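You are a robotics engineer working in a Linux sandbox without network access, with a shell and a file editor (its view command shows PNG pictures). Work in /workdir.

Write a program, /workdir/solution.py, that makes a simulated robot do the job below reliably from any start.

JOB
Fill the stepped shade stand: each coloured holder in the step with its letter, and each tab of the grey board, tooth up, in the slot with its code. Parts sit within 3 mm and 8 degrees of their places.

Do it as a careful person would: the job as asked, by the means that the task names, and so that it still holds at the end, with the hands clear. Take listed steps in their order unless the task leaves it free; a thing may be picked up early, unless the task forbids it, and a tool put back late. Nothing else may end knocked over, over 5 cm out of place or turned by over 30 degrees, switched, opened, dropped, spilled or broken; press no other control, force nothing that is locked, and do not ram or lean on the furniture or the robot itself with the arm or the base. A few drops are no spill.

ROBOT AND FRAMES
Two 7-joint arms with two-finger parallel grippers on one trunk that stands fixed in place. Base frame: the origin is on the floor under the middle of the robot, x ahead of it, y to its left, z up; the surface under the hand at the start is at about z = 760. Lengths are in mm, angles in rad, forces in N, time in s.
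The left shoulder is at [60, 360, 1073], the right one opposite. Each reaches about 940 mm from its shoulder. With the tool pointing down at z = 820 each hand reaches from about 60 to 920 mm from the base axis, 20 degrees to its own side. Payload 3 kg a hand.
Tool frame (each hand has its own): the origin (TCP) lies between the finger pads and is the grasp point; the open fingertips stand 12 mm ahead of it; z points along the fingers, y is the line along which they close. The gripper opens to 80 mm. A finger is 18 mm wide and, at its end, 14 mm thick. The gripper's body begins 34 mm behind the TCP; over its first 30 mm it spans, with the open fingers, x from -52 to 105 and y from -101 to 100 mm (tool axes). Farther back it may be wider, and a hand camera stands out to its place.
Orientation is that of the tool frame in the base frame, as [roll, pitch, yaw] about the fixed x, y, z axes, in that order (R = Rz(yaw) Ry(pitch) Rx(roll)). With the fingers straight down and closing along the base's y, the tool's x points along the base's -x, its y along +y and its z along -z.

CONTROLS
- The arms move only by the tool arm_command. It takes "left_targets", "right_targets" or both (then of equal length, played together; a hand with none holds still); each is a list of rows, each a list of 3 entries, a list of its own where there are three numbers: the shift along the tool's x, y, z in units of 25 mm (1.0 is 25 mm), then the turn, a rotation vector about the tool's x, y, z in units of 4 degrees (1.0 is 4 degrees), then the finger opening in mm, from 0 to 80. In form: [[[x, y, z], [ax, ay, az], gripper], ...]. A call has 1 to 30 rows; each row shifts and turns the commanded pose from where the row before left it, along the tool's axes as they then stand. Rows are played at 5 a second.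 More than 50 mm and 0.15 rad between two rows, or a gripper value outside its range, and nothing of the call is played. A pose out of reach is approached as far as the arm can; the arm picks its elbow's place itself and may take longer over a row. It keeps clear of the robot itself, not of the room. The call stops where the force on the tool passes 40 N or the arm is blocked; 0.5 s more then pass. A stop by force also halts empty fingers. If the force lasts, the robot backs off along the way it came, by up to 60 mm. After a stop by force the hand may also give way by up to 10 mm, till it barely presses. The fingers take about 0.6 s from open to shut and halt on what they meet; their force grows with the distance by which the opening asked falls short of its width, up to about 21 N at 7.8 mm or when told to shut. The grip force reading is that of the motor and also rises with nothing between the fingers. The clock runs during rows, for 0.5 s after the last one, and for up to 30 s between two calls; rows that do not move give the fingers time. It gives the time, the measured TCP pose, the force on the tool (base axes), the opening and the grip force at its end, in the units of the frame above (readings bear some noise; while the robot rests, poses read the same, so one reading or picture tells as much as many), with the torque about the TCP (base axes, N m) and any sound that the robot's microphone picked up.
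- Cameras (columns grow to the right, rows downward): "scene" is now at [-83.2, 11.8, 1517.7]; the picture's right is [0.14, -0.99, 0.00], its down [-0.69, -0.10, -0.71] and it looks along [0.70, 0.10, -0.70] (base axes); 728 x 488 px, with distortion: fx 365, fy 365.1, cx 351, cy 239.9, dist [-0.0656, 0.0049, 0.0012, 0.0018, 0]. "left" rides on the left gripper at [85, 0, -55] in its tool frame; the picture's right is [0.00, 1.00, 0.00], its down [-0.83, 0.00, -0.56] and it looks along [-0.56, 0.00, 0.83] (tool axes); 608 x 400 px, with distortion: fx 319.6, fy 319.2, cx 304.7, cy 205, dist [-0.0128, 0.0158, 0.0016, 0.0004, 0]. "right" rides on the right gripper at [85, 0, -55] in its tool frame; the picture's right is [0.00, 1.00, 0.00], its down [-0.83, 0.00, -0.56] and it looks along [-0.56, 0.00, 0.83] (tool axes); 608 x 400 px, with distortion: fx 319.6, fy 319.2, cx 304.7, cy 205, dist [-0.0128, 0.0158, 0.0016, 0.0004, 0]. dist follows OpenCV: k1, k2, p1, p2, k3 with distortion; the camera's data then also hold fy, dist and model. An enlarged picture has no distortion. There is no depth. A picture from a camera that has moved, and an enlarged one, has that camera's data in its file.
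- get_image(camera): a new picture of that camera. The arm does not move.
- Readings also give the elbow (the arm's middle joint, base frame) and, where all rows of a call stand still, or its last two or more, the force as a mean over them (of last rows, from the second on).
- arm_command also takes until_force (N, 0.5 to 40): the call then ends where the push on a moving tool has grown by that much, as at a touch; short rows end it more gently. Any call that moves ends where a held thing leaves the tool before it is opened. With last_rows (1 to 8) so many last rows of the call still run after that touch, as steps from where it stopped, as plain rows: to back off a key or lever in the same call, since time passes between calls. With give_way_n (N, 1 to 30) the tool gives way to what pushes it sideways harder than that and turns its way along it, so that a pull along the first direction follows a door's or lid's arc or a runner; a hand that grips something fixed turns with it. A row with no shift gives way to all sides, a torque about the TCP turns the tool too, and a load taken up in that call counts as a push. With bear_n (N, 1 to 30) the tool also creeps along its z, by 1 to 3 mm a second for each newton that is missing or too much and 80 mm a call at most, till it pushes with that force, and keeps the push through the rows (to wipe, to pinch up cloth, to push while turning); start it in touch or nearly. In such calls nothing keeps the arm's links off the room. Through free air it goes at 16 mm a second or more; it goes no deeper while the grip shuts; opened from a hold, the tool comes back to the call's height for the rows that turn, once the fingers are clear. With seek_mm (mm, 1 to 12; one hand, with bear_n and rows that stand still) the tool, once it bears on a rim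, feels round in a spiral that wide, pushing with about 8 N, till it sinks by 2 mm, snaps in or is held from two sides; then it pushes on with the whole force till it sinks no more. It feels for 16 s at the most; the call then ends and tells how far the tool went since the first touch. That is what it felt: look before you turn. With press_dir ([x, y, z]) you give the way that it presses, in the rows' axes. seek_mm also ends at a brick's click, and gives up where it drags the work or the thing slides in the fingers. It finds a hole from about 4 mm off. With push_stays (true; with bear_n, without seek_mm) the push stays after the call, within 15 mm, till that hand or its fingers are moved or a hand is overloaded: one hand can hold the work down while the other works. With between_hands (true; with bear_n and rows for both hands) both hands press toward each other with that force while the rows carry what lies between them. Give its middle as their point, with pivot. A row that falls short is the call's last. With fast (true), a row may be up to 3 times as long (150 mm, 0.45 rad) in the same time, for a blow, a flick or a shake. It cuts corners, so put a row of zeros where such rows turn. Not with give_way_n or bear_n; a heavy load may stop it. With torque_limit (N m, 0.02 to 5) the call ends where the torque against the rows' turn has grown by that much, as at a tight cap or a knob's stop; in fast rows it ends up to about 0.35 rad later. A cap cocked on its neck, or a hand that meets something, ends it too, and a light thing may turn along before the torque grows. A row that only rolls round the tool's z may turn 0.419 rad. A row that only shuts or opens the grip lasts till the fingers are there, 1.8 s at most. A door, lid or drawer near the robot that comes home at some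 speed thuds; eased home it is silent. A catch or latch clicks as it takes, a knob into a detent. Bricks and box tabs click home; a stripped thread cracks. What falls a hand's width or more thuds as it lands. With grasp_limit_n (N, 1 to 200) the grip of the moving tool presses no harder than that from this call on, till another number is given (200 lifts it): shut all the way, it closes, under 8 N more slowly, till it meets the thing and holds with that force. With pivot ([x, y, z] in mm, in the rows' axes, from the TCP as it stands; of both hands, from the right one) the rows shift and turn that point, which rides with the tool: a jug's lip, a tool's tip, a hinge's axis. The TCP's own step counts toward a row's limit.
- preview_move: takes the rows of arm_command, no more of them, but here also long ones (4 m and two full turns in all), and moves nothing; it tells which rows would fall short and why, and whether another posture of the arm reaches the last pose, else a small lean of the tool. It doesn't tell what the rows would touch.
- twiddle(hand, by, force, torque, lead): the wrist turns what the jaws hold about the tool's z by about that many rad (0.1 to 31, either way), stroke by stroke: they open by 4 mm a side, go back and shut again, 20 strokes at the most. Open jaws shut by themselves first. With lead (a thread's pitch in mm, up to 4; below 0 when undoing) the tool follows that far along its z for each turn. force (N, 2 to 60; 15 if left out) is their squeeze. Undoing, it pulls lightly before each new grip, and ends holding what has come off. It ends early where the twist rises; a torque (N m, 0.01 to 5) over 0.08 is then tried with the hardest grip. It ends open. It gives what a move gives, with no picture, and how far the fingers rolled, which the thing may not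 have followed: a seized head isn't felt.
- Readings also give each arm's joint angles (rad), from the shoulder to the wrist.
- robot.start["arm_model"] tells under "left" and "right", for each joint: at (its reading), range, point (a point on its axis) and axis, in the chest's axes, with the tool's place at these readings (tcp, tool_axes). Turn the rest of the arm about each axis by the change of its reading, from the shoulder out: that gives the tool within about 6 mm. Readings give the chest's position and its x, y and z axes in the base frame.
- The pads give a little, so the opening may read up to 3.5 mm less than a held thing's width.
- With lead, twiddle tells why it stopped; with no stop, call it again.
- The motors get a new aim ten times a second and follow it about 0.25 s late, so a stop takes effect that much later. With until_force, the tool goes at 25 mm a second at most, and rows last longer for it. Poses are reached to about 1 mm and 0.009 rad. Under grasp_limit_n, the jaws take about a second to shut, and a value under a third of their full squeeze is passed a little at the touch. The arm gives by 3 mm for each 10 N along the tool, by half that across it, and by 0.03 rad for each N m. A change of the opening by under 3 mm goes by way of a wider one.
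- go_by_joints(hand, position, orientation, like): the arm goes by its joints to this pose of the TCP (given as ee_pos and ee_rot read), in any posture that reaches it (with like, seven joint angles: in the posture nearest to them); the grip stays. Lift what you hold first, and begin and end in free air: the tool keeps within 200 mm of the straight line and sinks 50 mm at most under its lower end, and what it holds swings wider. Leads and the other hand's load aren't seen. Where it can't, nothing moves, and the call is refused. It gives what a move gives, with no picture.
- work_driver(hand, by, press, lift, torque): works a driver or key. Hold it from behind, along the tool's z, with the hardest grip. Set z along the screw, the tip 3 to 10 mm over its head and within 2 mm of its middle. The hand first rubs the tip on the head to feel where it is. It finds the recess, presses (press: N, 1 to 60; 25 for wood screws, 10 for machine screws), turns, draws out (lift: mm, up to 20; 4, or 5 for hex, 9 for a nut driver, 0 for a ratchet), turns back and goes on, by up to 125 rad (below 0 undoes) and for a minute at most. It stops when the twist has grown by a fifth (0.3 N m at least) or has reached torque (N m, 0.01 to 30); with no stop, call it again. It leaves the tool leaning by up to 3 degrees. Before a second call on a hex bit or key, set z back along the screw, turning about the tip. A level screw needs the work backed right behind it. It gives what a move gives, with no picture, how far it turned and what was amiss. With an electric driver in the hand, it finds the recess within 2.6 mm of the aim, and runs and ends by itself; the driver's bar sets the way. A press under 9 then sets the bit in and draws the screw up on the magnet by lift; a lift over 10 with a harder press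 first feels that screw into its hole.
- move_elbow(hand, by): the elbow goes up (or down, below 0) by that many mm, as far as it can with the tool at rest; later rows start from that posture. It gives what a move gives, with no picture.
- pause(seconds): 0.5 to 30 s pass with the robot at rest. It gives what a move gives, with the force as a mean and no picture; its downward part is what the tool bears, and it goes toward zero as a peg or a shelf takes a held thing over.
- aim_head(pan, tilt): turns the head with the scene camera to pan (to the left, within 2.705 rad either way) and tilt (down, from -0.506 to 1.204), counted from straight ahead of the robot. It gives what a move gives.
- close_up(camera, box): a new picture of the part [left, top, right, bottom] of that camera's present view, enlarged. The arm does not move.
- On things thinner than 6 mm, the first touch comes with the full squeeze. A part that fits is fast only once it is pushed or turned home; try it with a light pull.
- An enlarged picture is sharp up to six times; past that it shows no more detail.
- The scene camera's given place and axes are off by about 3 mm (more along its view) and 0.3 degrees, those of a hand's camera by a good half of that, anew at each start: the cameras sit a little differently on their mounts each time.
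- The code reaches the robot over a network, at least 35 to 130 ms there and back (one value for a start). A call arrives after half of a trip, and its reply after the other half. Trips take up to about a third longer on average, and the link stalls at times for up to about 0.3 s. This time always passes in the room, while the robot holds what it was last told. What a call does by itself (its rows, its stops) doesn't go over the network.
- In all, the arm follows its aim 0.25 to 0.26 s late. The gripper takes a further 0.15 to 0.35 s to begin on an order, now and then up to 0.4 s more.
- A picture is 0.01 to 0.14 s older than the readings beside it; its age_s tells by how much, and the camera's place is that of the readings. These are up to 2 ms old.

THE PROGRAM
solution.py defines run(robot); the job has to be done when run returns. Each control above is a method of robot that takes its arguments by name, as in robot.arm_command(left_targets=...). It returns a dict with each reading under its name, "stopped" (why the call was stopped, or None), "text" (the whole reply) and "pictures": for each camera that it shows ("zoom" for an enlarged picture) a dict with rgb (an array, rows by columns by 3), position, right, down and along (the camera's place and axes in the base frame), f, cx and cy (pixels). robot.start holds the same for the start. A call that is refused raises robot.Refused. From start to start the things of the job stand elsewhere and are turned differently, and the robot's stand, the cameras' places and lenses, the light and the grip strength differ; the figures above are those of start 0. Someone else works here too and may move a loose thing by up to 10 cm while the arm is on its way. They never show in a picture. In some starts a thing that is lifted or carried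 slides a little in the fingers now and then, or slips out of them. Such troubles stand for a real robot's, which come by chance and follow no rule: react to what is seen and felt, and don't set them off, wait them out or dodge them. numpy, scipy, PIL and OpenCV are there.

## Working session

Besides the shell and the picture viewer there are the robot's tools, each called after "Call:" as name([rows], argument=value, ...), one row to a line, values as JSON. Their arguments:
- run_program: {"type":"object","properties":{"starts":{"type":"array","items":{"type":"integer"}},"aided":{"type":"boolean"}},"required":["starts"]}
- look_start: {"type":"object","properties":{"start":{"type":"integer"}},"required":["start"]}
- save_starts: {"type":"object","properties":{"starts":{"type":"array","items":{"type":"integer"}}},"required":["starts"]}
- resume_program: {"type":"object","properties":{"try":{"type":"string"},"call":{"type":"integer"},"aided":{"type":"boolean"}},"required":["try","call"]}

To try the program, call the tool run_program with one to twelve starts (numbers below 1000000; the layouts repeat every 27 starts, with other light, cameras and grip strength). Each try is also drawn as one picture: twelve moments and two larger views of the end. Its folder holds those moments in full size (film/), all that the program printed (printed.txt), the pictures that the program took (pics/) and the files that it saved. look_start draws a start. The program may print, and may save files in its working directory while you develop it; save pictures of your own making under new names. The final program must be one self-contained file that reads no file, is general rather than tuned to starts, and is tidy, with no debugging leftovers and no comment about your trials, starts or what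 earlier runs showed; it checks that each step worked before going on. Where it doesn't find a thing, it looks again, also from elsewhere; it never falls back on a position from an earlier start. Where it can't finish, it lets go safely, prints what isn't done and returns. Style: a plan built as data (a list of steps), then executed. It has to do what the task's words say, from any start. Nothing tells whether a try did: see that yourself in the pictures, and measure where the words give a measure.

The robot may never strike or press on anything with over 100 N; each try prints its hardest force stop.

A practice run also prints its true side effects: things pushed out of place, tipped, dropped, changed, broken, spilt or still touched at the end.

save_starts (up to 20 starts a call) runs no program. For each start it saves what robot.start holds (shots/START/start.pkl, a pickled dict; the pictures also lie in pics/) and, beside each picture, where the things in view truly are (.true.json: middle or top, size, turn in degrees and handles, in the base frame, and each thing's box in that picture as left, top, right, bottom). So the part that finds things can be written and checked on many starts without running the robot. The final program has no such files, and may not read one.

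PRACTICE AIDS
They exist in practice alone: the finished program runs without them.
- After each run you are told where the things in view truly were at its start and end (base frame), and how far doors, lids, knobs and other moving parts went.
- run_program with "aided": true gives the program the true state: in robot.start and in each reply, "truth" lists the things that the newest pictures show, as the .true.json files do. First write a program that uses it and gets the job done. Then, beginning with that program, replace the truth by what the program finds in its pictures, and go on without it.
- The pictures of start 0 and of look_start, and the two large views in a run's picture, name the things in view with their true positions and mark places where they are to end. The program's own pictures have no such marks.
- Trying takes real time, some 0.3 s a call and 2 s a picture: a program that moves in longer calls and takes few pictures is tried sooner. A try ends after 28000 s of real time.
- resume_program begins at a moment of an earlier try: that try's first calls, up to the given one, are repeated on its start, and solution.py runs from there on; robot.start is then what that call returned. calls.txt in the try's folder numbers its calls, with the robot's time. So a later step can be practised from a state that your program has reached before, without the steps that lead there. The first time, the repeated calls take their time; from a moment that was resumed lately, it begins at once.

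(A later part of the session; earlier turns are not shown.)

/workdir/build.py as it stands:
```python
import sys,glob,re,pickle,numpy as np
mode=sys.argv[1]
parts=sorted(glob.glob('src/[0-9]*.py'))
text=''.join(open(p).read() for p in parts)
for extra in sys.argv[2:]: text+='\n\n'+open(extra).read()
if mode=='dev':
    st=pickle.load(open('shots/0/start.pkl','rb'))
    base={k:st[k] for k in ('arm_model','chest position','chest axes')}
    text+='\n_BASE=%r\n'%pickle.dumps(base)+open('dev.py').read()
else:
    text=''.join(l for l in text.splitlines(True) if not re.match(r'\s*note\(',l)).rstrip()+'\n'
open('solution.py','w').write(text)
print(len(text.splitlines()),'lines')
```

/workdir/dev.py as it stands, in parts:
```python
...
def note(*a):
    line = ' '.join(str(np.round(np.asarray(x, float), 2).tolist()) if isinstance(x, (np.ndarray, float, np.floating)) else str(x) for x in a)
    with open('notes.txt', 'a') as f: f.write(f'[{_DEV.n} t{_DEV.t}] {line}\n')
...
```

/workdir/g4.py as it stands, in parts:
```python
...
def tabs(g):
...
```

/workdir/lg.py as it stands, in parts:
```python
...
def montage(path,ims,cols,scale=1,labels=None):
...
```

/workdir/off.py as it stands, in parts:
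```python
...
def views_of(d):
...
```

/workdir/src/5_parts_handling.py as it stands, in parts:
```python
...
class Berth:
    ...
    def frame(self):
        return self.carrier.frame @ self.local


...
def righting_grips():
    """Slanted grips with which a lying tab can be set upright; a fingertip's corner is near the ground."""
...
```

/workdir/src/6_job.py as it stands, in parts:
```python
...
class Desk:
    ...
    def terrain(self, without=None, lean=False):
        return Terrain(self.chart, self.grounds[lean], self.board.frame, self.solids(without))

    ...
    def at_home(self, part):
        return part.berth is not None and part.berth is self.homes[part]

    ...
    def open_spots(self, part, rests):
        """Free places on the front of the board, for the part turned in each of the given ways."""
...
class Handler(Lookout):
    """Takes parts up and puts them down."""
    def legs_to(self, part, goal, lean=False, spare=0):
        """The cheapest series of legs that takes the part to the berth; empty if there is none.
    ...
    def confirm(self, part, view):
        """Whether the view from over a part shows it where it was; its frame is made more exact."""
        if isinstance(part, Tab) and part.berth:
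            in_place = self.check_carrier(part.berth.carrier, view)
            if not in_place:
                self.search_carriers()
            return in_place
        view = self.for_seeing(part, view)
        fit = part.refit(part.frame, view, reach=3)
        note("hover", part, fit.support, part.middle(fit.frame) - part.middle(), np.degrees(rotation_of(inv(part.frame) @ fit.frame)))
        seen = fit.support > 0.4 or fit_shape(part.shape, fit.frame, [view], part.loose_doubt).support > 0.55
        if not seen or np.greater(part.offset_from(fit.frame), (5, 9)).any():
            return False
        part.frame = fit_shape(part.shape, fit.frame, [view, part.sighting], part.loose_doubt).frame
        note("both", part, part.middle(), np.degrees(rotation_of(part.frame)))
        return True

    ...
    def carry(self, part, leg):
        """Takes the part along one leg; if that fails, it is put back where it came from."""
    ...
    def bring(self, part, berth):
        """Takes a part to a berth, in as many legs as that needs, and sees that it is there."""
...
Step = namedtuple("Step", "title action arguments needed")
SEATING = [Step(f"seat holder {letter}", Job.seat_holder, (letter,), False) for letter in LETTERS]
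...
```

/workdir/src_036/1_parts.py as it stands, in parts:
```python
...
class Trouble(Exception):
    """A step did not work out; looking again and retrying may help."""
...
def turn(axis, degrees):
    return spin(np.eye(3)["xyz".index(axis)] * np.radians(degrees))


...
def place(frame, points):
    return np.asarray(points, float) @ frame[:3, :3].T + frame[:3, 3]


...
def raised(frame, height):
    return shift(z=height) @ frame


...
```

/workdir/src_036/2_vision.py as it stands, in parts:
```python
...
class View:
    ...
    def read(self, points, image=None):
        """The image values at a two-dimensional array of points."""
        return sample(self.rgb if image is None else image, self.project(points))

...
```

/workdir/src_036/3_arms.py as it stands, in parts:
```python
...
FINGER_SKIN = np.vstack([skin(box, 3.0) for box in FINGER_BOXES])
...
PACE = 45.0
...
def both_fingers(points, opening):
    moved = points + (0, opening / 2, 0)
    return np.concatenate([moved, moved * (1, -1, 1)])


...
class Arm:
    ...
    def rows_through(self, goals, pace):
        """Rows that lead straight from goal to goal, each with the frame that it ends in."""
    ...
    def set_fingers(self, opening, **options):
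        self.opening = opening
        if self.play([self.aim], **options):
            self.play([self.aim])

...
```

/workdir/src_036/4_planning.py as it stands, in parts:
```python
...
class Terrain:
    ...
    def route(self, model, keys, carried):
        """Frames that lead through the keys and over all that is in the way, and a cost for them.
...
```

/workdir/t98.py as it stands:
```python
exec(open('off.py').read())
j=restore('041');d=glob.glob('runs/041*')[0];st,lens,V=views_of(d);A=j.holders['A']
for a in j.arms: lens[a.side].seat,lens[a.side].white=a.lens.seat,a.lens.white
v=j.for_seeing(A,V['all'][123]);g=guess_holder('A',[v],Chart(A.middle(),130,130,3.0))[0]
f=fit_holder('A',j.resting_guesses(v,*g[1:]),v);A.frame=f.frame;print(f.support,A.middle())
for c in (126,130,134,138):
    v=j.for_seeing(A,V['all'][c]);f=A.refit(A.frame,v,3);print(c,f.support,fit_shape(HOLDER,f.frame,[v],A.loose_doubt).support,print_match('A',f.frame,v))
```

```bash
cd /workdir; sed -i "s/guess_holder('A',\[v\]/guess_holder('A',[V['all'][123]]/" t98.py; python3 t98.py; cat exp/e7.py exp/e8.py exp/e9.py | head -90
```

```text
0.7311613122574949 [620.34  58.66 777.99]
126 0.39688989520072937 1.0 -0.20622020959854123
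130 0.36970454454421997 0.9760765550239234 -0.2605909109115601
134 0.3725046988087471 1.0 -0.24994009733200073
138 0.38301733136177063 1.0 -0.23396533727645874
_sightings = Job.board_sightings
def _late_sightings(self):
    import itertools as it
    skip = 3 if int(abs(self.robot.start["left_ee_pos"][0])) % 3 == 0 else 0
    note("SKIP", skip)
    return it.islice(_sightings(self), skip, None)
Job.board_sightings = _late_sightings
import numpy as np, cv2
from numpy.linalg import inv, norm
from scipy.spatial.transform import Rotation
np.set_printoptions(suppress=True,precision=2,linewidth=170)
def run(robot):
    st=robot.start
    side='left' if st['left_gripper_width']<20 else 'right'
    S={}
    def read(r):
        P=np.eye(4);P[:3,3]=r[side+'_ee_pos'];P[:3,:3]=Rotation.from_euler('xyz',r[side+'_ee_rot']).as_matrix();S['P']=P;S['r']=r;return r
    read(st);P0=S['P'].copy();centre=P0[:3,3]-np.array([0.26,-0.14,0.24+18.5])
    foot=inv(P0)@np.r_[P0[:3,3]-(0,0,37.5),1]
    def where(): return (S['P']@foot)[:3]-(centre-(0,0,37.5))
    def go(d,n,rot=(0,0,0),wait=0,**kw):
        v=(S['P'][:3,:3].T@np.array(d,float)/25/n).tolist()
        return read(robot.arm_command(**{side+'_targets':[[v,(np.degrees(rot)/4/n).tolist(),0.0]]*n+[[[0,0,0],[0,0,0],0.0]]*wait},**kw))
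    def settle(off):
        for k in range(4):
            d=np.r_[off,18.5]-where();rot=Rotation.from_matrix(S['P'][:3,:3].T@P0[:3,:3]).as_rotvec()
            if norm(d[:2])<0.4 and abs(d[2])<1: break
            d=P0[:3,3]+np.r_[off,0]-(0.26,-0.14,0.24)-S['P'][:3,3]
            go(d*(1 if k==0 else .7),2,rot*.7,wait=1)
    def show(tag,t0):
        r=S['r'];print('   ',tag,where(),'F',np.array(r[side+'_force']),'rot',np.degrees(Rotation.from_matrix(P0[:3,:3].T@S['P'][:3,:3]).as_rotvec()),'w',r[side+'_gripper_width'],'dt %.1f'%(r['t']-t0),(r['stopped'] or '')[:90], '|', r['text'].split('\n')[-1][:170] if 'seek' in tag or 'give' in tag else '')
    def pic(name):
        cv2.imwrite(name+'.png',robot.close_up(camera=side,box=[180,130,430,330])['pictures']['zoom']['rgb'][:,:,::-1])
    pic('p0')
    for method in ('force','give','seek'):
        for off in [(1.4,0),(-1.4,0),(0,1.6),(0,-1.6),(1.3,1.3)]+([(3,0),(0,-3.5),(-2.5,2.5)] if method=='seek' else []):
            settle(off);print(method,off,where());t0=S['r']['t']
            r=go((0,0,2.5-where()[2]),7,until_force=4);show('first',t0)
            if r['stopped'] and where()[2]>8:
                t0=S['r']['t']
                if method=='force': go((0,0,2.5-where()[2]),6,until_force=10)
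                if method=='give': go((0,0,2.5-where()[2]),6,until_force=8,give_way_n=1.5)
                if method=='seek': go((0,0,0),2,bear_n=6,seek_mm=4,press_dir=(-S['P'][2,:3]).tolist())
                show(method,t0)
            go((0,0,18.5-where()[2]),3)
        settle((0,0));pic('p_'+method)
import numpy as np, cv2
from numpy.linalg import inv, norm
from scipy.spatial.transform import Rotation
np.set_printoptions(suppress=True,precision=2,linewidth=170)
def run(robot):
    st=robot.start
    side='left' if st['left_gripper_width']<40 else 'right'
    S={}
    def read(r):
        P=np.eye(4);P[:3,3]=r[side+'_ee_pos'];P[:3,:3]=Rotation.from_euler('xyz',r[side+'_ee_rot']).as_matrix();S['P']=P;S['r']=r;return r
    read(st);P0=S['P'].copy();centre=P0[:3,3]-np.array([-0.12,-0.46,0.57+10.5])
    foot=inv(P0)@np.r_[P0[:3,3]-(0,0,28),1]
    def where(): return (S['P']@foot)[:3]-(centre-(0,0,28))
    def go(d,n,rot=(0,0,0),wait=0,**kw):
        v=(S['P'][:3,:3].T@np.array(d,float)/25/n).tolist()
        return read(robot.arm_command(**{side+'_targets':[[v,(np.degrees(rot)/4/n).tolist(),0.0]]*n+[[[0,0,0],[0,0,0],0.0]]*wait},**kw))
    def settle(off):
        for k in range(4):
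            d=np.r_[off,10.5]-where();rot=Rotation.from_matrix(S['P'][:3,:3].T@P0[:3,:3]).as_rotvec()
            if norm(d[:2])<0.4 and abs(d[2])<1: break
            d=P0[:3,3]+np.r_[off,0]-(-0.12,-0.46,0.57)-S['P'][:3,3]
            go(d*(1 if k==0 else .7),2,rot*.7,wait=1)
    def show(tag,t0):
        r=S['r'];print('   ',tag,where(),'F',np.array(r[side+'_force']),'rot',np.degrees(Rotation.from_matrix(P0[:3,:3].T@S['P'][:3,:3]).as_rotvec()),'w',r[side+'_gripper_width'],'dt %.1f'%(r['t']-t0),(r['stopped'] or '')[:90], '|', r['text'].split('\n')[-1][:170] if 'seek' in tag or 'give' in tag else '')
    def pic(name):
        cv2.imwrite(name+'.png',robot.close_up(camera=side,box=[100,50,508,318])['pictures']['zoom']['rgb'][:,:,::-1])
    pic('p0')
    for method in ('seek',):
        for off in [(2.5,0),(-3.5,0),(0,3.5),(3,-3),(-4.5,2),(0,6)]:
            settle(off);print(method,off,where());t0=S['r']['t']
            r=go((0,0,3.5-where()[2]),4,until_force=4);show('first',t0)
            if r['stopped'] and where()[2]>4.5:
                t0=S['r']['t']
                if method=='force': go((0,0,2.5-where()[2]),6,until_force=10)
                if method=='give': go((0,0,2.5-where()[2]),6,until_force=8,give_way_n=1.5)
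                if method=='seek': go((0,0,0),2,bear_n=6,seek_mm=4,press_dir=(-S['P'][2,:3]).tolist())
                show(method,t0)
            go((0,0,10.5-where()[2]),3)
        settle((0,0));pic('p_'+method)
```

```bash
cd /workdir; sed -i 's/part.loose_doubt).support > 0.55/part.loose_doubt).support > 0.8/' src/6_job.py; cat > exp/e13.py <<'E'
_rng = np.random.default_rng()
_put = Handler.put
_drops = []
def _drop_put(self, arm, berth):
    part = self.held
    if not isinstance(part, Holder) or part in _drops or berth is not self.homes[part]:
        return _put(self, arm, berth)
    _drops.append(part)
    goal = raised(berth.frame @ self.grip.frame, berth.depth + 12)
    carried = np.vstack([both_fingers(FINGER_SKIN, 24), place(inv(self.grip.frame), part.shape.skin)])
    frames, _ = self.terrain(part).route(arm.model, [arm.aim, goal], carried)
    rows, ends = zip(*list(arm.rows_through(frames, PACE))[:30])
    k = _rng.integers(0, max(1, len(rows) - 2))
    rows = rows[:k + 4]
    for row in rows[k:]:
        row[2] = arm.width + 8
    arm.read(self.robot.arm_command(**{arm.side + "_targets": list(rows)}))
    arm.aim = arm.pose
    note("DROP", part, k, len(ends), (inv(self.board.frame) @ ends[k] @ inv(self.grip.frame))[:3, 3])
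    arm.set_fingers(0.0)
    raise Trouble("let go on purpose")
Handler.put = _drop_put
def _edge_test(self, code):
    tab = self.tabs[code]
    tab.upright_grips = [g for g in righting_grips() if g.width < 4]
    try:
        for spot in self.open_spots(tab, [turn("y", 90) @ turn("z", 90), turn("y", 90) @ turn("z", -90)]):
            legs = self.legs_to(tab, spot)
            if len(legs) == 1:
                break
        else:
            note("EDGETEST none")
            return
    finally:
        del tab.upright_grips
    note("EDGETEST")
    self.carry(tab, legs[0])
    note("EDGETEST seen", tab.frame[2, :3])
    self.bring(tab, self.homes[tab])
    note("EDGETEST done")
def _report(self):
    print("holders", [(h.code, self.at_home(h), h.mishaps) for h in self.holders.values()], "A1", self.at_home(self.tabs["A1"]))
_print = print
def print(*a):
    if not str(a[0]).startswith("Not in") and "on purpose" not in str(a[0]): _print(*a)
PLAN = PLAN[:11] + SEATING + [Step("edge test", _edge_test, ("A1",), False)] + PLAN[-1:] + [Step("report", _report, (), False)]
ATTEMPTS = 2
E
python3 build.py dev exp/e13.py
```

```text
2501 lines
```

Call:
run_program(starts=[50022,50019,1307,1319,1326,1312])

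```text
start 50022: the program ran to its end; ended at 407 s after 218 calls; force stops 0; side effects: none; picture: runs/042_start50022/film.png
truly, at the start (base frame, mm): sample tab middle [698.0, 202.0, 794.0], turned -90.0 degrees; sample tab middle [750.0, 236.0, 794.0], turned -90.0 degrees; sample tab middle [698.0, -48.0, 794.0], turned -90.0 degrees; sample tab middle [750.0, -82.0, 794.0], turned -90.0 degrees; tab holder middle [607.0, 70.0, 778.0], turned -45.0 degrees; sample tab middle [698.0, -116.0, 794.0], turned -90.0 degrees; sample tab middle [750.0, 168.0, 794.0], turned -90.0 degrees; sample tab middle [750.0, -116.0, 794.0], turned -90.0 degrees; sample tab middle [698.0, 236.0, 794.0], turned -90.0 degrees; tab holder middle [594.0, 254.0, 778.0], turned -116.0 degrees; sample tab middle [750.0, -48.0, 794.0], turned -90.0 degrees; sample tab middle [698.0, -82.0, 794.0], turned -90.0 degrees; sample tab middle [698.0, 168.0, 794.0], turned -90.0 degrees; sample tab middle [750.0, 202.0, 794.0], turned -90.0 degrees; tab holder middle [847.0, -322.0, 772.0], turned -56.0 degrees; lamp head middle [773.0, 490.0, 1257.0], turned to -0.0 degrees (shut 0.0, open 35.0)
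truly, at the end (base frame, mm): sample tab middle [698.0, 202.0, 794.0], turned -90.0 degrees; sample tab middle [750.0, 236.0, 794.0], turned -90.0 degrees; sample tab middle [698.0, -48.0, 794.0], turned -90.0 degrees; sample tab middle [750.0, -82.0, 794.0], turned -90.0 degrees; tab holder middle [684.0, 60.0, 788.0], turned -90.0 degrees; sample tab middle [698.0, -116.0, 794.0], turned -90.0 degrees; sample tab middle [750.0, 168.0, 794.0], turned -90.0 degrees; sample tab middle [750.0, -116.0, 794.0], turned -90.0 degrees; sample tab middle [698.0, 236.0, 794.0], turned -90.0 degrees; tab holder middle [722.0, 60.0, 799.0], turned -90.0 degrees; sample tab middle [750.0, -48.0, 794.0], turned -90.0 degrees; sample tab middle [698.0, -82.0, 794.0], turned -90.0 degrees; sample tab middle [698.0, 168.0, 794.0], turned -90.0 degrees; sample tab middle [750.0, 202.0, 794.0], turned -90.0 degrees; tab holder middle [760.0, 60.0, 810.0], turned -90.0 degrees; pink flask lid middle [738.0, -293.0, 975.0], turned -90.0 degrees
truly, parts that move: lamp head turns from 0 (shut) to 35 (open) degrees: -0 at the start, -0 to -0 on the way, -0 at the end; powder jar lid turns from 0 (shut) to 170 (open) degrees: 128 at the start, 128 to 128 on the way, 128 at the end
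holders [('A', True, 1), ('B', True, 1), ('C', True, 1)] A1 False

start 50019: the program ran to its end; ended at 827 s after 292 calls; force stops 0; side effects: none; picture: runs/042_start50019/film.png
truly, at the start (base frame, mm): sample tab middle [748.0, 202.0, 794.0], turned -90.0 degrees; sample tab middle [800.0, 236.0, 794.0], turned -90.0 degrees; sample tab middle [748.0, -48.0, 794.0], turned -90.0 degrees; sample tab middle [800.0, -82.0, 794.0], turned -90.0 degrees; tab holder middle [636.0, 104.0, 777.0], turned -119.0 degrees; sample tab middle [748.0, -116.0, 794.0], turned -90.0 degrees; sample tab middle [800.0, 168.0, 794.0], turned -90.0 degrees; sample tab middle [800.0, -116.0, 794.0], turned -90.0 degrees; sample tab middle [748.0, 236.0, 794.0], turned -90.0 degrees; tab holder middle [712.0, 276.0, 777.0], turned -83.0 degrees; sample tab middle [800.0, -48.0, 794.0], turned -90.0 degrees; sample tab middle [748.0, -82.0, 794.0], turned -90.0 degrees; sample tab middle [748.0, 168.0, 794.0], turned -90.0 degrees; sample tab middle [800.0, 202.0, 794.0], turned -90.0 degrees; tab holder middle [812.0, 306.0, 772.0], turned 137.0 degrees; pink flask lid middle [788.0, -293.0, 975.0], turned -90.0 degrees
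truly, at the end (base frame, mm): sample tab middle [750.0, 202.0, 794.0], turned -90.0 degrees; sample tab middle [800.0, 236.0, 794.0], turned -90.0 degrees; sample tab middle [748.0, -48.0, 794.0], turned -90.0 degrees; sample tab middle [800.0, -82.0, 794.0], turned -90.0 degrees; tab holder middle [726.0, 78.0, 788.0], turned -98.0 degrees; sample tab middle [748.0, -116.0, 794.0], turned -90.0 degrees; sample tab middle [800.0, 168.0, 794.0], turned -90.0 degrees; sample tab middle [800.0, -116.0, 794.0], turned -90.0 degrees; sample tab middle [750.0, 236.0, 794.0], turned -90.0 degrees; tab holder middle [670.0, 153.0, 778.0], turned -77.0 degrees; sample tab middle [800.0, -48.0, 794.0], turned -90.0 degrees; sample tab middle [748.0, -82.0, 794.0], turned -90.0 degrees; sample tab middle [748.0, 168.0, 794.0], turned -90.0 degrees; sample tab middle [800.0, 202.0, 794.0], turned -90.0 degrees; tab holder middle [801.0, 67.0, 810.0], turned -98.0 degrees; pink flask lid middle [788.0, -293.0, 975.0], turned -90.0 degrees
truly, parts that move: lamp head turns from 0 (shut) to 35 (open) degrees: -0 at the start, -0 to -0 on the way, -0 at the end; lamp button slides from 0 (shut) to 3 (open) mm: -0 at the start, -0 to -0 on the way, -0 at the end; powder jar lid turns from 0 (shut) to 170 (open) degrees: 128 at the start, 128 to 128 on the way, 128 at the end
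holder A: the right arm stopped: stopped in row 9 (right hand): the force on the tool changed by as much as was asked; the commanded pose now lies on the row's line, as far along as the tool got
seat holder B: no hand has room to take holder B to its place
seat holder B: no hand has room to take holder B to its place
holder C: holder C is not properly between the fingers
seat holder B: no hand has room to take holder B to its place
seat holder B: no hand has room to take holder B to its place
holders [('A', True, 2), ('B', False, 5), ('C', True, 2)] A1 False

start 1307: the program ran to its end; ended at 632 s after 262 calls; force stops 0; side effects: none; picture: runs/042_start1307/film.png
truly, at the start (base frame, mm): sample tab middle [698.0, 202.0, 794.0], turned -90.0 degrees; sample tab middle [750.0, 236.0, 794.0], turned -90.0 degrees; sample tab middle [698.0, -48.0, 794.0], turned -90.0 degrees; sample tab middle [750.0, -82.0, 794.0], turned -90.0 degrees; tab holder middle [724.0, -213.0, 772.0], turned -8.0 degrees; sample tab middle [698.0, -116.0, 794.0], turned -90.0 degrees; sample tab middle [750.0, 168.0, 794.0], turned -90.0 degrees; sample tab middle [750.0, -116.0, 794.0], turned -90.0 degrees; sample tab middle [698.0, 236.0, 794.0], turned -90.0 degrees; tab holder middle [768.0, 311.0, 772.0], turned 159.0 degrees; sample tab middle [750.0, -48.0, 794.0], turned -90.0 degrees; sample tab middle [698.0, -82.0, 794.0], turned -90.0 degrees; sample tab middle [698.0, 168.0, 794.0], turned -90.0 degrees; sample tab middle [750.0, 202.0, 794.0], turned -90.0 degrees; tab holder middle [653.0, 279.0, 772.0], turned 4.0 degrees; pink flask lid middle [738.0, -293.0, 975.0], turned -90.0 degrees
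truly, at the end (base frame, mm): sample tab middle [696.0, 205.0, 794.0], turned -90.0 degrees; sample tab middle [752.0, 267.0, 775.0], turned 90.0 degrees; sample tab middle [698.0, -45.0, 794.0], turned -90.0 degrees; sample tab middle [750.0, -79.0, 794.0], turned -90.0 degrees; tab holder middle [684.0, 62.0, 788.0], turned -90.0 degrees; sample tab middle [698.0, -113.0, 794.0], turned -90.0 degrees; sample tab middle [748.0, 170.0, 794.0], turned -90.0 degrees; sample tab middle [750.0, -114.0, 794.0], turned -90.0 degrees; sample tab middle [700.0, 270.0, 774.0], turned 90.0 degrees; tab holder middle [727.0, 145.0, 783.0], turned -180.0 degrees; sample tab middle [750.0, -46.0, 794.0], turned -90.0 degrees; sample tab middle [698.0, -79.0, 794.0], turned -90.0 degrees; sample tab middle [698.0, 171.0, 794.0], turned -90.0 degrees; sample tab middle [752.0, 205.0, 794.0], turned -90.0 degrees; tab holder middle [760.0, 62.0, 810.0], turned -90.0 degrees; pink flask lid middle [738.0, -293.0, 975.0], turned -90.0 degrees
truly, parts that move: lamp head turns from 0 (shut) to 35 (open) degrees: -0 at the start, -0 to -0 on the way, -0 at the end; lamp button slides from 0 (shut) to 3 (open) mm: -0 at the start, -0 to -0 on the way, -0 at the end; powder jar lid turns from 0 (shut) to 170 (open) degrees: 128 at the start, 128 to 128 on the way, 128 at the end
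seat holder B: no hand has room to take holder B to its place
seat holder B: no hand has room to take holder B to its place
holder C: the right arm stopped: stopped in row 9 (right hand): the force on the tool changed by as much as was asked; the commanded pose now lies on the row's line, as far along as the tool got
seat holder B: no hand has room to take holder B to its place
seat holder B: no hand has room to take holder B to its place
holders [('A', True, 1), ('B', False, 5), ('C', True, 2)] A1 False

start 1319: the program ran to its end; ended at 630 s after 264 calls; force stops 0; side effects: none; picture: runs/042_start1319/film.png
truly, at the start (base frame, mm): sample tab middle [748.0, 202.0, 794.0], turned -90.0 degrees; sample tab middle [800.0, 236.0, 794.0], turned -90.0 degrees; sample tab middle [748.0, -48.0, 794.0], turned -90.0 degrees; sample tab middle [800.0, -82.0, 794.0], turned -90.0 degrees; tab holder middle [666.0, 219.0, 778.0], turned 132.0 degrees; sample tab middle [748.0, -116.0, 794.0], turned -90.0 degrees; sample tab middle [800.0, 168.0, 794.0], turned -90.0 degrees; sample tab middle [800.0, -116.0, 794.0], turned -90.0 degrees; sample tab middle [748.0, 236.0, 794.0], turned -90.0 degrees; tab holder middle [733.0, 323.0, 772.0], turned -2.0 degrees; sample tab middle [800.0, -48.0, 794.0], turned -90.0 degrees; sample tab middle [748.0, -82.0, 794.0], turned -90.0 degrees; sample tab middle [748.0, 168.0, 794.0], turned -90.0 degrees; sample tab middle [800.0, 202.0, 794.0], turned -90.0 degrees; tab holder middle [705.0, -194.0, 772.0], turned -154.0 degrees; shade board middle [740.0, 60.0, 769.0], turned -90.0 degrees
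truly, at the end (base frame, mm): sample tab middle [748.0, 202.0, 794.0], turned -90.0 degrees; sample tab middle [803.0, 239.0, 795.0], turned -89.0 degrees; sample tab middle [748.0, -48.0, 794.0], turned -90.0 degrees; sample tab middle [800.0, -82.0, 794.0], turned -90.0 degrees; tab holder middle [734.0, 60.0, 788.0], turned -90.0 degrees; sample tab middle [748.0, -116.0, 794.0], turned -90.0 degrees; sample tab middle [800.0, 168.0, 794.0], turned -90.0 degrees; sample tab middle [800.0, -116.0, 794.0], turned -90.0 degrees; sample tab middle [746.0, 234.0, 795.0], turned -89.0 degrees; tab holder middle [774.0, 243.0, 787.0], turned -44.0 degrees; sample tab middle [800.0, -48.0, 794.0], turned -90.0 degrees; sample tab middle [748.0, -82.0, 794.0], turned -90.0 degrees; sample tab middle [746.0, 168.0, 794.0], turned -90.0 degrees; sample tab middle [797.0, 199.0, 796.0], turned -90.0 degrees; tab holder middle [810.0, 60.0, 810.0], turned -90.0 degrees; pink flask lid middle [788.0, -293.0, 975.0], turned -90.0 degrees
truly, parts that move: lamp head turns from 0 (shut) to 35 (open) degrees: -0 at the start, -0 to -0 on the way, -0 at the end; lamp button slides from 0 (shut) to 3 (open) mm: -0 at the start, -0 to -0 on the way, -0 at the end; powder jar lid turns from 0 (shut) to 170 (open) degrees: 128 at the start, 128 to 128 on the way, 128 at the end
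seat holder B: no hand has room to take holder B to its place
seat holder B: no hand has room to take holder B to its place
holder C: holder C is not properly between the fingers
seat holder B: no hand has room to take holder B to its place
seat holder B: no hand has room to take holder B to its place
holders [('A', True, 1), ('B', False, 5), ('C', True, 2)] A1 False

start 1326: the program ran to its end; ended at 670 s after 277 calls; force stops 0; side effects: none; picture: runs/042_start1326/film.png
truly, at the start (base frame, mm): sample tab middle [648.0, 152.0, 794.0], turned -90.0 degrees; sample tab middle [700.0, 186.0, 794.0], turned -90.0 degrees; sample tab middle [648.0, -98.0, 794.0], turned -90.0 degrees; sample tab middle [700.0, -132.0, 794.0], turned -90.0 degrees; tab holder middle [569.0, -280.0, 772.0], turned 38.0 degrees; sample tab middle [648.0, -166.0, 794.0], turned -90.0 degrees; sample tab middle [700.0, 118.0, 794.0], turned -90.0 degrees; sample tab middle [700.0, -166.0, 794.0], turned -90.0 degrees; sample tab middle [648.0, 186.0, 794.0], turned -90.0 degrees; tab holder middle [556.0, 240.0, 776.0], turned -105.0 degrees; sample tab middle [700.0, -98.0, 794.0], turned -90.0 degrees; sample tab middle [648.0, -132.0, 794.0], turned -90.0 degrees; sample tab middle [648.0, 118.0, 794.0], turned -90.0 degrees; sample tab middle [700.0, 152.0, 794.0], turned -90.0 degrees; tab holder middle [560.0, -114.0, 778.0], turned -148.0 degrees; pink flask lid middle [688.0, -343.0, 975.0], turned -90.0 degrees
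truly, at the end (base frame, mm): sample tab middle [650.0, 152.0, 794.0], turned -90.0 degrees; sample tab middle [700.0, 186.0, 794.0], turned -90.0 degrees; sample tab middle [650.0, -98.0, 794.0], turned -90.0 degrees; sample tab middle [700.0, -132.0, 794.0], turned -90.0 degrees; tab holder middle [634.0, 10.0, 788.0], turned -90.0 degrees; sample tab middle [648.0, -166.0, 794.0], turned -90.0 degrees; sample tab middle [700.0, 118.0, 794.0], turned -90.0 degrees; sample tab middle [702.0, -166.0, 794.0], turned -90.0 degrees; sample tab middle [648.0, 186.0, 794.0], turned -90.0 degrees; tab holder middle [627.0, 141.0, 781.0], turned -86.0 degrees; sample tab middle [700.0, -98.0, 794.0], turned -90.0 degrees; sample tab middle [671.0, -157.0, 776.0], turned 65.0 degrees; sample tab middle [650.0, 118.0, 794.0], turned -90.0 degrees; sample tab middle [700.0, 152.0, 794.0], turned -90.0 degrees; tab holder middle [676.0, -5.0, 804.0], turned -89.0 degrees; pink flask lid middle [688.0, -343.0, 975.0], turned -90.0 degrees
truly, parts that move: lamp head turns from 0 (shut) to 35 (open) degrees: -0 at the start, -0 to -0 on the way, -0 at the end; lamp button slides from 0 (shut) to 3 (open) mm: -0 at the start, -0 to -0 on the way, -0 at the end; powder jar lid turns from 0 (shut) to 170 (open) degrees: 128 at the start, 128 to 128 on the way, 128 at the end
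holder A: holder A is not properly between the fingers
holder A: holder A is not properly between the fingers
seat holder B: no hand has room to take holder B to its place
seat holder B: no hand has room to take holder B to its place
seat holder C: no hand has room to take holder C to its place
seat holder C: no hand has room to take holder C to its place
seat holder B: no hand has room to take holder B to its place
seat holder B: no hand has room to take holder B to its place
seat holder C: no hand has room to take holder C to its place
seat holder C: no hand has room to take holder C to its place
holders [('A', True, 3), ('B', False, 5), ('C', False, 5)] A1 False

start 1312: the program ran to its end; ended at 932 s after 342 calls; force stops 0; side effects: none; picture: runs/042_start1312/film.png
truly, at the start (base frame, mm): sample tab middle [748.0, 252.0, 794.0], turned -90.0 degrees; sample tab middle [800.0, 286.0, 794.0], turned -90.0 degrees; sample tab middle [748.0, 2.0, 794.0], turned -90.0 degrees; sample tab middle [800.0, -32.0, 794.0], turned -90.0 degrees; tab holder middle [673.0, -68.0, 778.0], turned 158.0 degrees; sample tab middle [748.0, -66.0, 794.0], turned -90.0 degrees; sample tab middle [800.0, 218.0, 794.0], turned -90.0 degrees; sample tab middle [800.0, -66.0, 794.0], turned -90.0 degrees; sample tab middle [748.0, 286.0, 794.0], turned -90.0 degrees; tab holder middle [641.0, 279.0, 778.0], turned 79.0 degrees; sample tab middle [800.0, 2.0, 794.0], turned -90.0 degrees; sample tab middle [748.0, -32.0, 794.0], turned -90.0 degrees; sample tab middle [748.0, 218.0, 794.0], turned -90.0 degrees; sample tab middle [800.0, 252.0, 794.0], turned -90.0 degrees; tab holder middle [737.0, -157.0, 772.0], turned -8.0 degrees; lamp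 head middle [823.0, 540.0, 1257.0], turned to -0.0 degrees (shut 0.0, open 35.0)
truly, at the end (base frame, mm): sample tab middle [750.0, 252.0, 794.0], turned -90.0 degrees; sample tab middle [800.0, 286.0, 794.0], turned -90.0 degrees; sample tab middle [748.0, 2.0, 794.0], turned -90.0 degrees; sample tab middle [800.0, -32.0, 794.0], turned -90.0 degrees; tab holder middle [734.0, 110.0, 788.0], turned -90.0 degrees; sample tab middle [746.0, -67.0, 794.0], turned -90.0 degrees; sample tab middle [800.0, 218.0, 794.0], turned -90.0 degrees; sample tab middle [800.0, -66.0, 794.0], turned -90.0 degrees; sample tab middle [748.0, 286.0, 794.0], turned -90.0 degrees; tab holder middle [772.0, 110.0, 799.0], turned -90.0 degrees; sample tab middle [800.0, 2.0, 794.0], turned -90.0 degrees; sample tab middle [748.0, -32.0, 794.0], turned -90.0 degrees; sample tab middle [748.0, 218.0, 794.0], turned -90.0 degrees; sample tab middle [800.0, 252.0, 794.0], turned -90.0 degrees; tab holder middle [810.0, 110.0, 810.0], turned -90.0 degrees
truly, parts that move: lamp head turns from 0 (shut) to 35 (open) degrees: -0 at the start, -0 to -0 on the way, -0 at the end; lamp button slides from 0 (shut) to 3 (open) mm: -0 at the start, -0 to -0 on the way, -0 at the end; powder jar lid turns from 0 (shut) to 170 (open) degrees: 128 at the start, 128 to 128 on the way, 128 at the end; tweezers slide lock slides from 0 (shut) to 80 (open) mm: 0 at the start, 0 to 0 on the way, 0 at the end
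seat holder C: holder C is nowhere to be seen
holders [('A', True, 1), ('B', True, 1), ('C', True, 5)] A1 False
```

```bash
cd /workdir; python3 build.py final; for s in 50019 1307 1319 1326; do echo == $s; grep -v "watch\|makeshift\|rests\|settled\|carrier\|detour\|way up\|both" runs/042_start$s/notes.txt | sed -n '/STEP seat holder B/,/STEP seat holder C/p' | head -24 | cut -c1-170; done; grep -h EDGETEST runs/042*/notes.txt; ls runs/042_start1307/film | head -20
```

```text
2377 lines
== 50019
[208 t573.2] STEP seat holder B
[208 t573.2] leg holder B left [0.0, 0.0, 28.0] [0.0, -0.0, -1.0] 24.0 [32.0, 0.0, 21.0]
[210 t577.7] hover holder B 0.79 [0.45, -0.18, -2.23] [1.73, 0.77, 0.32]
[212 t582.0] gripped holder B 23.8 0.6 -0.41 [-0.3, 0.5, 1.5]
[214 t585.9] DROP holder B 4 10 [11.19, 117.0, 71.86]
[215 t587.1] TROUBLE holder B let go on purpose
[222 t599.9] inspect holder B 0.19 [5.28, -5.86, 6.29] [-0.04, -1.83, -0.27]
[222 t599.9] guess holder B 762.02 74.04 -8.01
[224 t603.4] search holder B 0.68 [777.32, 64.03, 771.53] [4.11, 57.4, -7.62]
[227 t611.9] search holder B 0.4 [676.62, 147.64, 769.7] [-179.16, -12.61, 3.04]
[229 t626.1] search holder B 0.54 [674.25, 152.1, 779.07] [5.79, -88.27, 1.94]
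[229 t626.1] TROUBLE seat holder B no hand has room to take holder B to its place
[229 t626.1] TROUBLE seat holder B no hand has room to take holder B to its place
[229 t626.1] STEP seat holder C
[291 t790.2] STEP seat holder B
[291 t790.2] TROUBLE seat holder B no hand has room to take holder B to its place
[291 t790.2] TROUBLE seat holder B no hand has room to take holder B to its place
[291 t790.2] STEP seat holder C
== 1307
[162 t254.8] STEP seat holder B
[162 t254.8] leg holder B left [0.0, 37.0, 29.92] [0.0, -0.26, -0.97] 24.0 [32.0, 0.0, 21.0]
[165 t259.3] hover holder B 0.75 [-0.33, -0.71, 2.07] [-4.21, -2.09, 0.2]
[169 t267.2] gripped holder B 23.0 0.04 0.52 [0.3, -0.3, -0.5]
[171 t272.2] DROP holder B 9 17 [60.7, 56.85, 66.76]
[172 t273.9] TROUBLE holder B let go on purpose
[178 t284.4] inspect holder B 0.1 [2.36, -4.56, -2.63] [-0.01, 0.74, 6.11]
[178 t284.4] guess holder B 736.61 81.7 -20.41
[180 t287.5] search holder B 0.7 [742.18, 82.96, 770.65] [2.04, 0.74, -25.97]
[182 t307.5] search holder B 0.33 [728.76, 121.89, 793.53] [48.36, 47.59, -77.73]
[184 t332.0] search holder B 0.53 [726.57, 139.63, 780.84] [-40.97, 45.91, 91.34]
[184 t332.0] drag holder B 106.75 left [758.73, 126.68, 802.69] [0.02, 0.26, -0.97] -94.33 [24.72, 54.67, 0.0]
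[184 t332.0] drag holder B 165.54 left [758.73, 126.68, 802.69] [0.02, 0.26, -0.97] -94.33 [12.36, 27.34, 0.0]
[184 t332.0] TROUBLE seat holder B no hand has room to take holder B to its place
[184 t332.0] drag holder B 106.75 left [758.73, 126.68, 802.69] [0.02, 0.26, -0.97] -94.33 [24.72, 54.67, 0.0]
[184 t332.0] drag holder B 165.54 left [758.73, 126.68, 802.69] [0.02, 0.26, -0.97] -94.33 [12.36, 27.34, 0.0]
[184 t332.0] TROUBLE seat holder B no hand has room to take holder B to its place
[184 t332.0] STEP seat holder C
[261 t596.1] STEP seat holder B
[261 t596.1] TROUBLE seat holder B no hand has room to take holder B to its place
[261 t596.1] TROUBLE seat holder B no hand has room to take holder B to its place
[261 t596.1] STEP seat holder C
== 1319
[131 t213.2] STEP seat holder B
[131 t213.2] leg holder B left [0.0, 20.0, 28.0] [0.0, -0.0, -1.0] 24.0 [32.0, 0.0, 21.0]
[134 t217.4] hover holder B 0.82 [-0.56, 0.28, 0.2] [0.33, -0.03, 0.11]
[138 t223.9] gripped holder B 23.3 0.2 0.01 [0.4, -1.1, 0.6]
[140 t227.9] DROP holder B 4 14 [30.22, 163.89, 69.28]
[141 t229.2] TROUBLE holder B let go on purpose
[148 t241.4] inspect holder B 0.15 [0.44, 5.79, 6.97] [2.45, -1.16, 4.17]
[148 t241.4] guess holder B 778.27 161.12 33.87
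[151 t244.8] search holder B 0.47 [781.2, 253.53, 773.18] [-47.24, 83.6, 28.5]
[154 t258.3] search holder B 0.22 [778.09, 247.79, 772.61] [-2.31, 2.03, -119.31]
[156 t273.2] search holder B 0.3 [779.94, 255.55, 770.2] [-42.86, 79.7, 45.03]
[160 t290.2] guess holder B 783.89 251.67 60
[164 t300.3] search holder B 0.68 [777.87, 247.68, 772.57] [-39.65, 76.99, 32.23]
[167 t317.5] search holder B 0.33 [768.08, 232.02, 780.58] [-69.5, -28.79, -131.73]
[169 t332.5] search holder B 0.38 [790.31, 262.09, 762.4] [-33.1, 49.62, 38.32]
[169 t332.5] leg holder B left [-16.72, 40.44, 12.0] [0.73, -0.68, -0.0] 24.0 [-43.51, -143.49, 12.0]
[172 t360.0] hover holder B 0.71 [-1.68, -2.39, 10.02] [0.34, 1.36, -5.35]
[175 t368.5] inspect holder B 0.57 [1.42, 0.04, -0.19] [0.1, 1.66, -4.08]
[175 t368.5] guess holder B 777.58 247.97 46.5
[178 t372.2] search holder B 0.67 [776.99, 244.34, 785.22] [-39.18, 75.35, 32.8]
[180 t383.9] search holder B 0.39 [775.49, 243.75, 785.59] [1.39, -16.25, -135.52]
[183 t399.1] search holder B 0.41 [771.53, 235.24, 781.68] [-33.17, 50.63, 44.88]
[183 t399.1] leg holder B left [-10.92, 37.0, 12.0] [0.97, -0.26, 0.0] 24.0 [-43.51, 143.49, 50.0]
[186 t417.1] hover holder B 0.42 [0.7, -0.43, 5.31] [-0.03, -1.27, -0.38]
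== 1326
[233 t476.5] STEP seat holder B
[233 t476.5] leg holder B right [0.0, -20.0, 28.0] [0.0, 0.0, -1.0] 24.0 [32.0, 0.0, 21.0]
[235 t479.6] hover holder B 0.86 [0.19, -0.38, -0.78] [1.6, 0.83, 0.56]
[238 t484.9] gripped holder B 24.1 0.77 0.31 [-0.3, 0.5, -1.1]
[240 t488.9] DROP holder B 4 8 [11.85, 72.11, 70.06]
[241 t490.2] TROUBLE holder B let go on purpose
[247 t501.9] inspect holder B 0.1 [-7.41, 3.98, -1.06] [-0.57, 1.22, -0.47]
[247 t501.9] guess holder B 673.08 9.8 -0.01
[249 t504.8] search holder B 0.66 [683.85, 12.53, 772.15] [-1.64, 58.94, -3.31]
[251 t513.2] search holder B 0.53 [626.91, 138.34, 774.48] [-93.25, -3.2, -148.28]
[253 t528.0] search holder B 0.38 [632.99, 131.85, 774.8] [88.17, 3.83, -153.2]
[253 t528.0] TROUBLE seat holder B no hand has room to take holder B to its place
[253 t528.0] TROUBLE seat holder B no hand has room to take holder B to its place
[253 t528.0] STEP seat holder C
[275 t634.6] STEP seat holder B
[275 t634.6] TROUBLE seat holder B no hand has room to take holder B to its place
[275 t634.6] TROUBLE seat holder B no hand has room to take holder B to its place
[275 t634.6] STEP seat holder C
[261 t596.1] EDGETEST none
[341 t925.2] EDGETEST none
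[262 t590.2] EDGETEST none
[275 t634.6] EDGETEST none
[291 t790.2] EDGETEST none
[217 t398.1] EDGETEST none
00_0s.png
01_26s.png
02_61s.png
03_88s.png
04_116s.png
05_149s.png
06_194s.png
07_240s.png
08_307s.png
09_417s.png
10_534s.png
11_632s.png
```

```bash
cd /workdir; cat > t99.py <<'E'
exec(open('off.py').read())
ims=[];names=[]
for s,cs in ((50019,(224,227,229)),(1307,(180,182,184)),(1319,(178,180,183)),(1326,(249,251,253))):
    st,lens,V=views_of(f'runs/042_start{s}')
    for c in cs: ims.append(V['all'][c].rgb.astype(np.uint8));names.append(f'{s}:{c}')
lg.montage('v/a.png',ims,3,0.7,names)
E
python3 t99.py; grep -v "watch\|makeshift\|rests\|settled\|carrier\|detour\|way up\|both" runs/042_start1326/notes.txt | sed -n '/STEP seat holder C/,$p' | head -14 | cut -c1-170;  grep -v "watch\|makeshift\|rests\|settled\|carrier\|detour\|way up\|both" runs/042_start1312/notes.txt | sed -n '/STEP seat holder C/,$p' | head -34 | cut -c1-150
```

```text
[253 t528.0] STEP seat holder C
[253 t528.0] leg holder C right [0.0, 0.0, 28.0] [0.0, 0.0, -1.0] 24.0 [70.0, 0.0, 32.0]
[256 t565.0] hover holder C 0.8 [0.15, -0.59, -1.92] [2.53, 1.29, 0.48]
[258 t569.4] gripped holder C 23.6 -0.11 -0.4 [0.8, 0.3, 1.1]
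[260 t573.8] DROP holder C 7 10 [59.55, -11.36, 55.19]
[261 t575.1] TROUBLE holder C let go on purpose
[267 t587.1] inspect holder C 0.14 [-5.58, 5.84, -4.91] [3.04, -3.25, -1.19]
[267 t587.1] guess holder C 709.73 9.09 0.22
[269 t590.2] search holder C 0.7 [690.27, -21.08, 769.86] [-124.36, 0.43, 129.91]
[272 t613.1] search holder C 0.51 [674.26, -5.39, 803.22] [-1.5, -89.31, 0.2]
[275 t634.6] search holder C 0.7 [703.24, -19.12, 771.69] [124.55, 0.64, -123.93]
[275 t634.6] TROUBLE seat holder C no hand has room to take holder C to its place
[275 t634.6] TROUBLE seat holder C no hand has room to take holder C to its place
[275 t634.6] STEP seat holder A
[167 t275.8] STEP seat holder C
[167 t275.8] leg holder C left [0.0, 37.0, 29.92] [0.0, -0.26, -0.97] 24.0 [70.0, 0.0, 32.0]
[169 t279.7] hover holder C 0.88 [-0.16, 0.0, 1.17] [1.99, -2.73, 0.42]
[171 t283.8] gripped holder C 23.3 0.24 0.62 [0.5, 0.1, 1.0]
[173 t287.7] DROP holder C 2 13 [31.72, -201.1, 71.99]
[174 t288.8] TROUBLE holder C let go on purpose
[180 t299.6] inspect holder C 0.1 [5.42, -5.89, -2.57] [0.18, -1.4, -5.59]
[180 t299.6] guess holder C 794.44 -25.96 40.94
[182 t303.0] search holder C 0.46 [741.43, -92.55, 778.73] [72.44, -163.49, 1.87]
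[184 t316.1] search holder C 0.58 [741.56, -92.88, 777.91] [-72.8, 162.64, 0.42]
[188 t333.3] search holder C 0.54 [742.72, -92.74, 778.06] [72.14, -164.09, 1.11]
[191 t348.4] guess holder C 747.92 -91.26 48
[194 t354.6] search holder C 0.52 [741.94, -92.65, 777.61] [71.9, -164.86, 3.44]
[196 t368.8] search holder C 0.55 [742.34, -92.92, 778.36] [-71.84, 163.37, 1.69]
[199 t384.0] search holder C 0.57 [741.94, -92.92, 777.58] [71.71, -164.8, 1.4]
[199 t384.0] guess holder C 843.92 217.74 174
[204 t403.2] search holder C 0.42 [847.9, 227.12, 782.2] [-135.73, -10.84, 109.11]
[206 t415.1] search holder C 0.39 [859.65, 234.66, 776.06] [-87.97, -3.75, 151.91]
[208 t429.5] search holder C 0.38 [876.3, 234.67, 764.0] [9.19, -8.79, 1.77]
[208 t429.5] guess holder C 933.92 238.74 120
[211 t443.5] search holder C 0.44 [939.88, 230.21, 779.85] [-92.79, 59.78, 83.93]
[213 t455.9] search holder C 0.38 [876.65, 238.24, 763.86] [7.91, -8.73, 0.72]
[215 t470.4] search holder C 0.4 [859.21, 232.09, 774.97] [-86.86, -4.21, 151.89]
[224 t500.2] guess holder C 741.92 -91.26 48
[227 t507.4] search holder C 0.56 [742.46, -92.27, 776.88] [71.78, -165.02, 4.03]
[229 t522.9] search holder C 0.57 [741.7, -92.59, 778.15] [-71.77, 163.1, 1.82]
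[233 t540.2] search holder C 0.58 [742.62, -92.57, 777.83] [72.79, -163.38, 0.23]
[233 t540.2] guess holder C 858.92 226.74 174
[236 t556.0] search holder C 0.43 [848.57, 228.73, 786.3] [-131.05, -11.52, 113.51]
[238 t568.1] search holder C 0.4 [859.62, 233.36, 775.65] [-87.51, -4.3, 151.38]
[241 t583.9] search holder C 0.34 [844.1, 222.97, 785.6] [131.25, -1.65, 121.47]
[241 t583.9] TROUBLE seat holder C holder C is nowhere to be seen
[244 t597.3] guess holder C 744.92 -88.26 48
[247 t604.6] search holder C 0.55 [741.92, -92.84, 778.27] [72.46, -164.52, 1.92]
```

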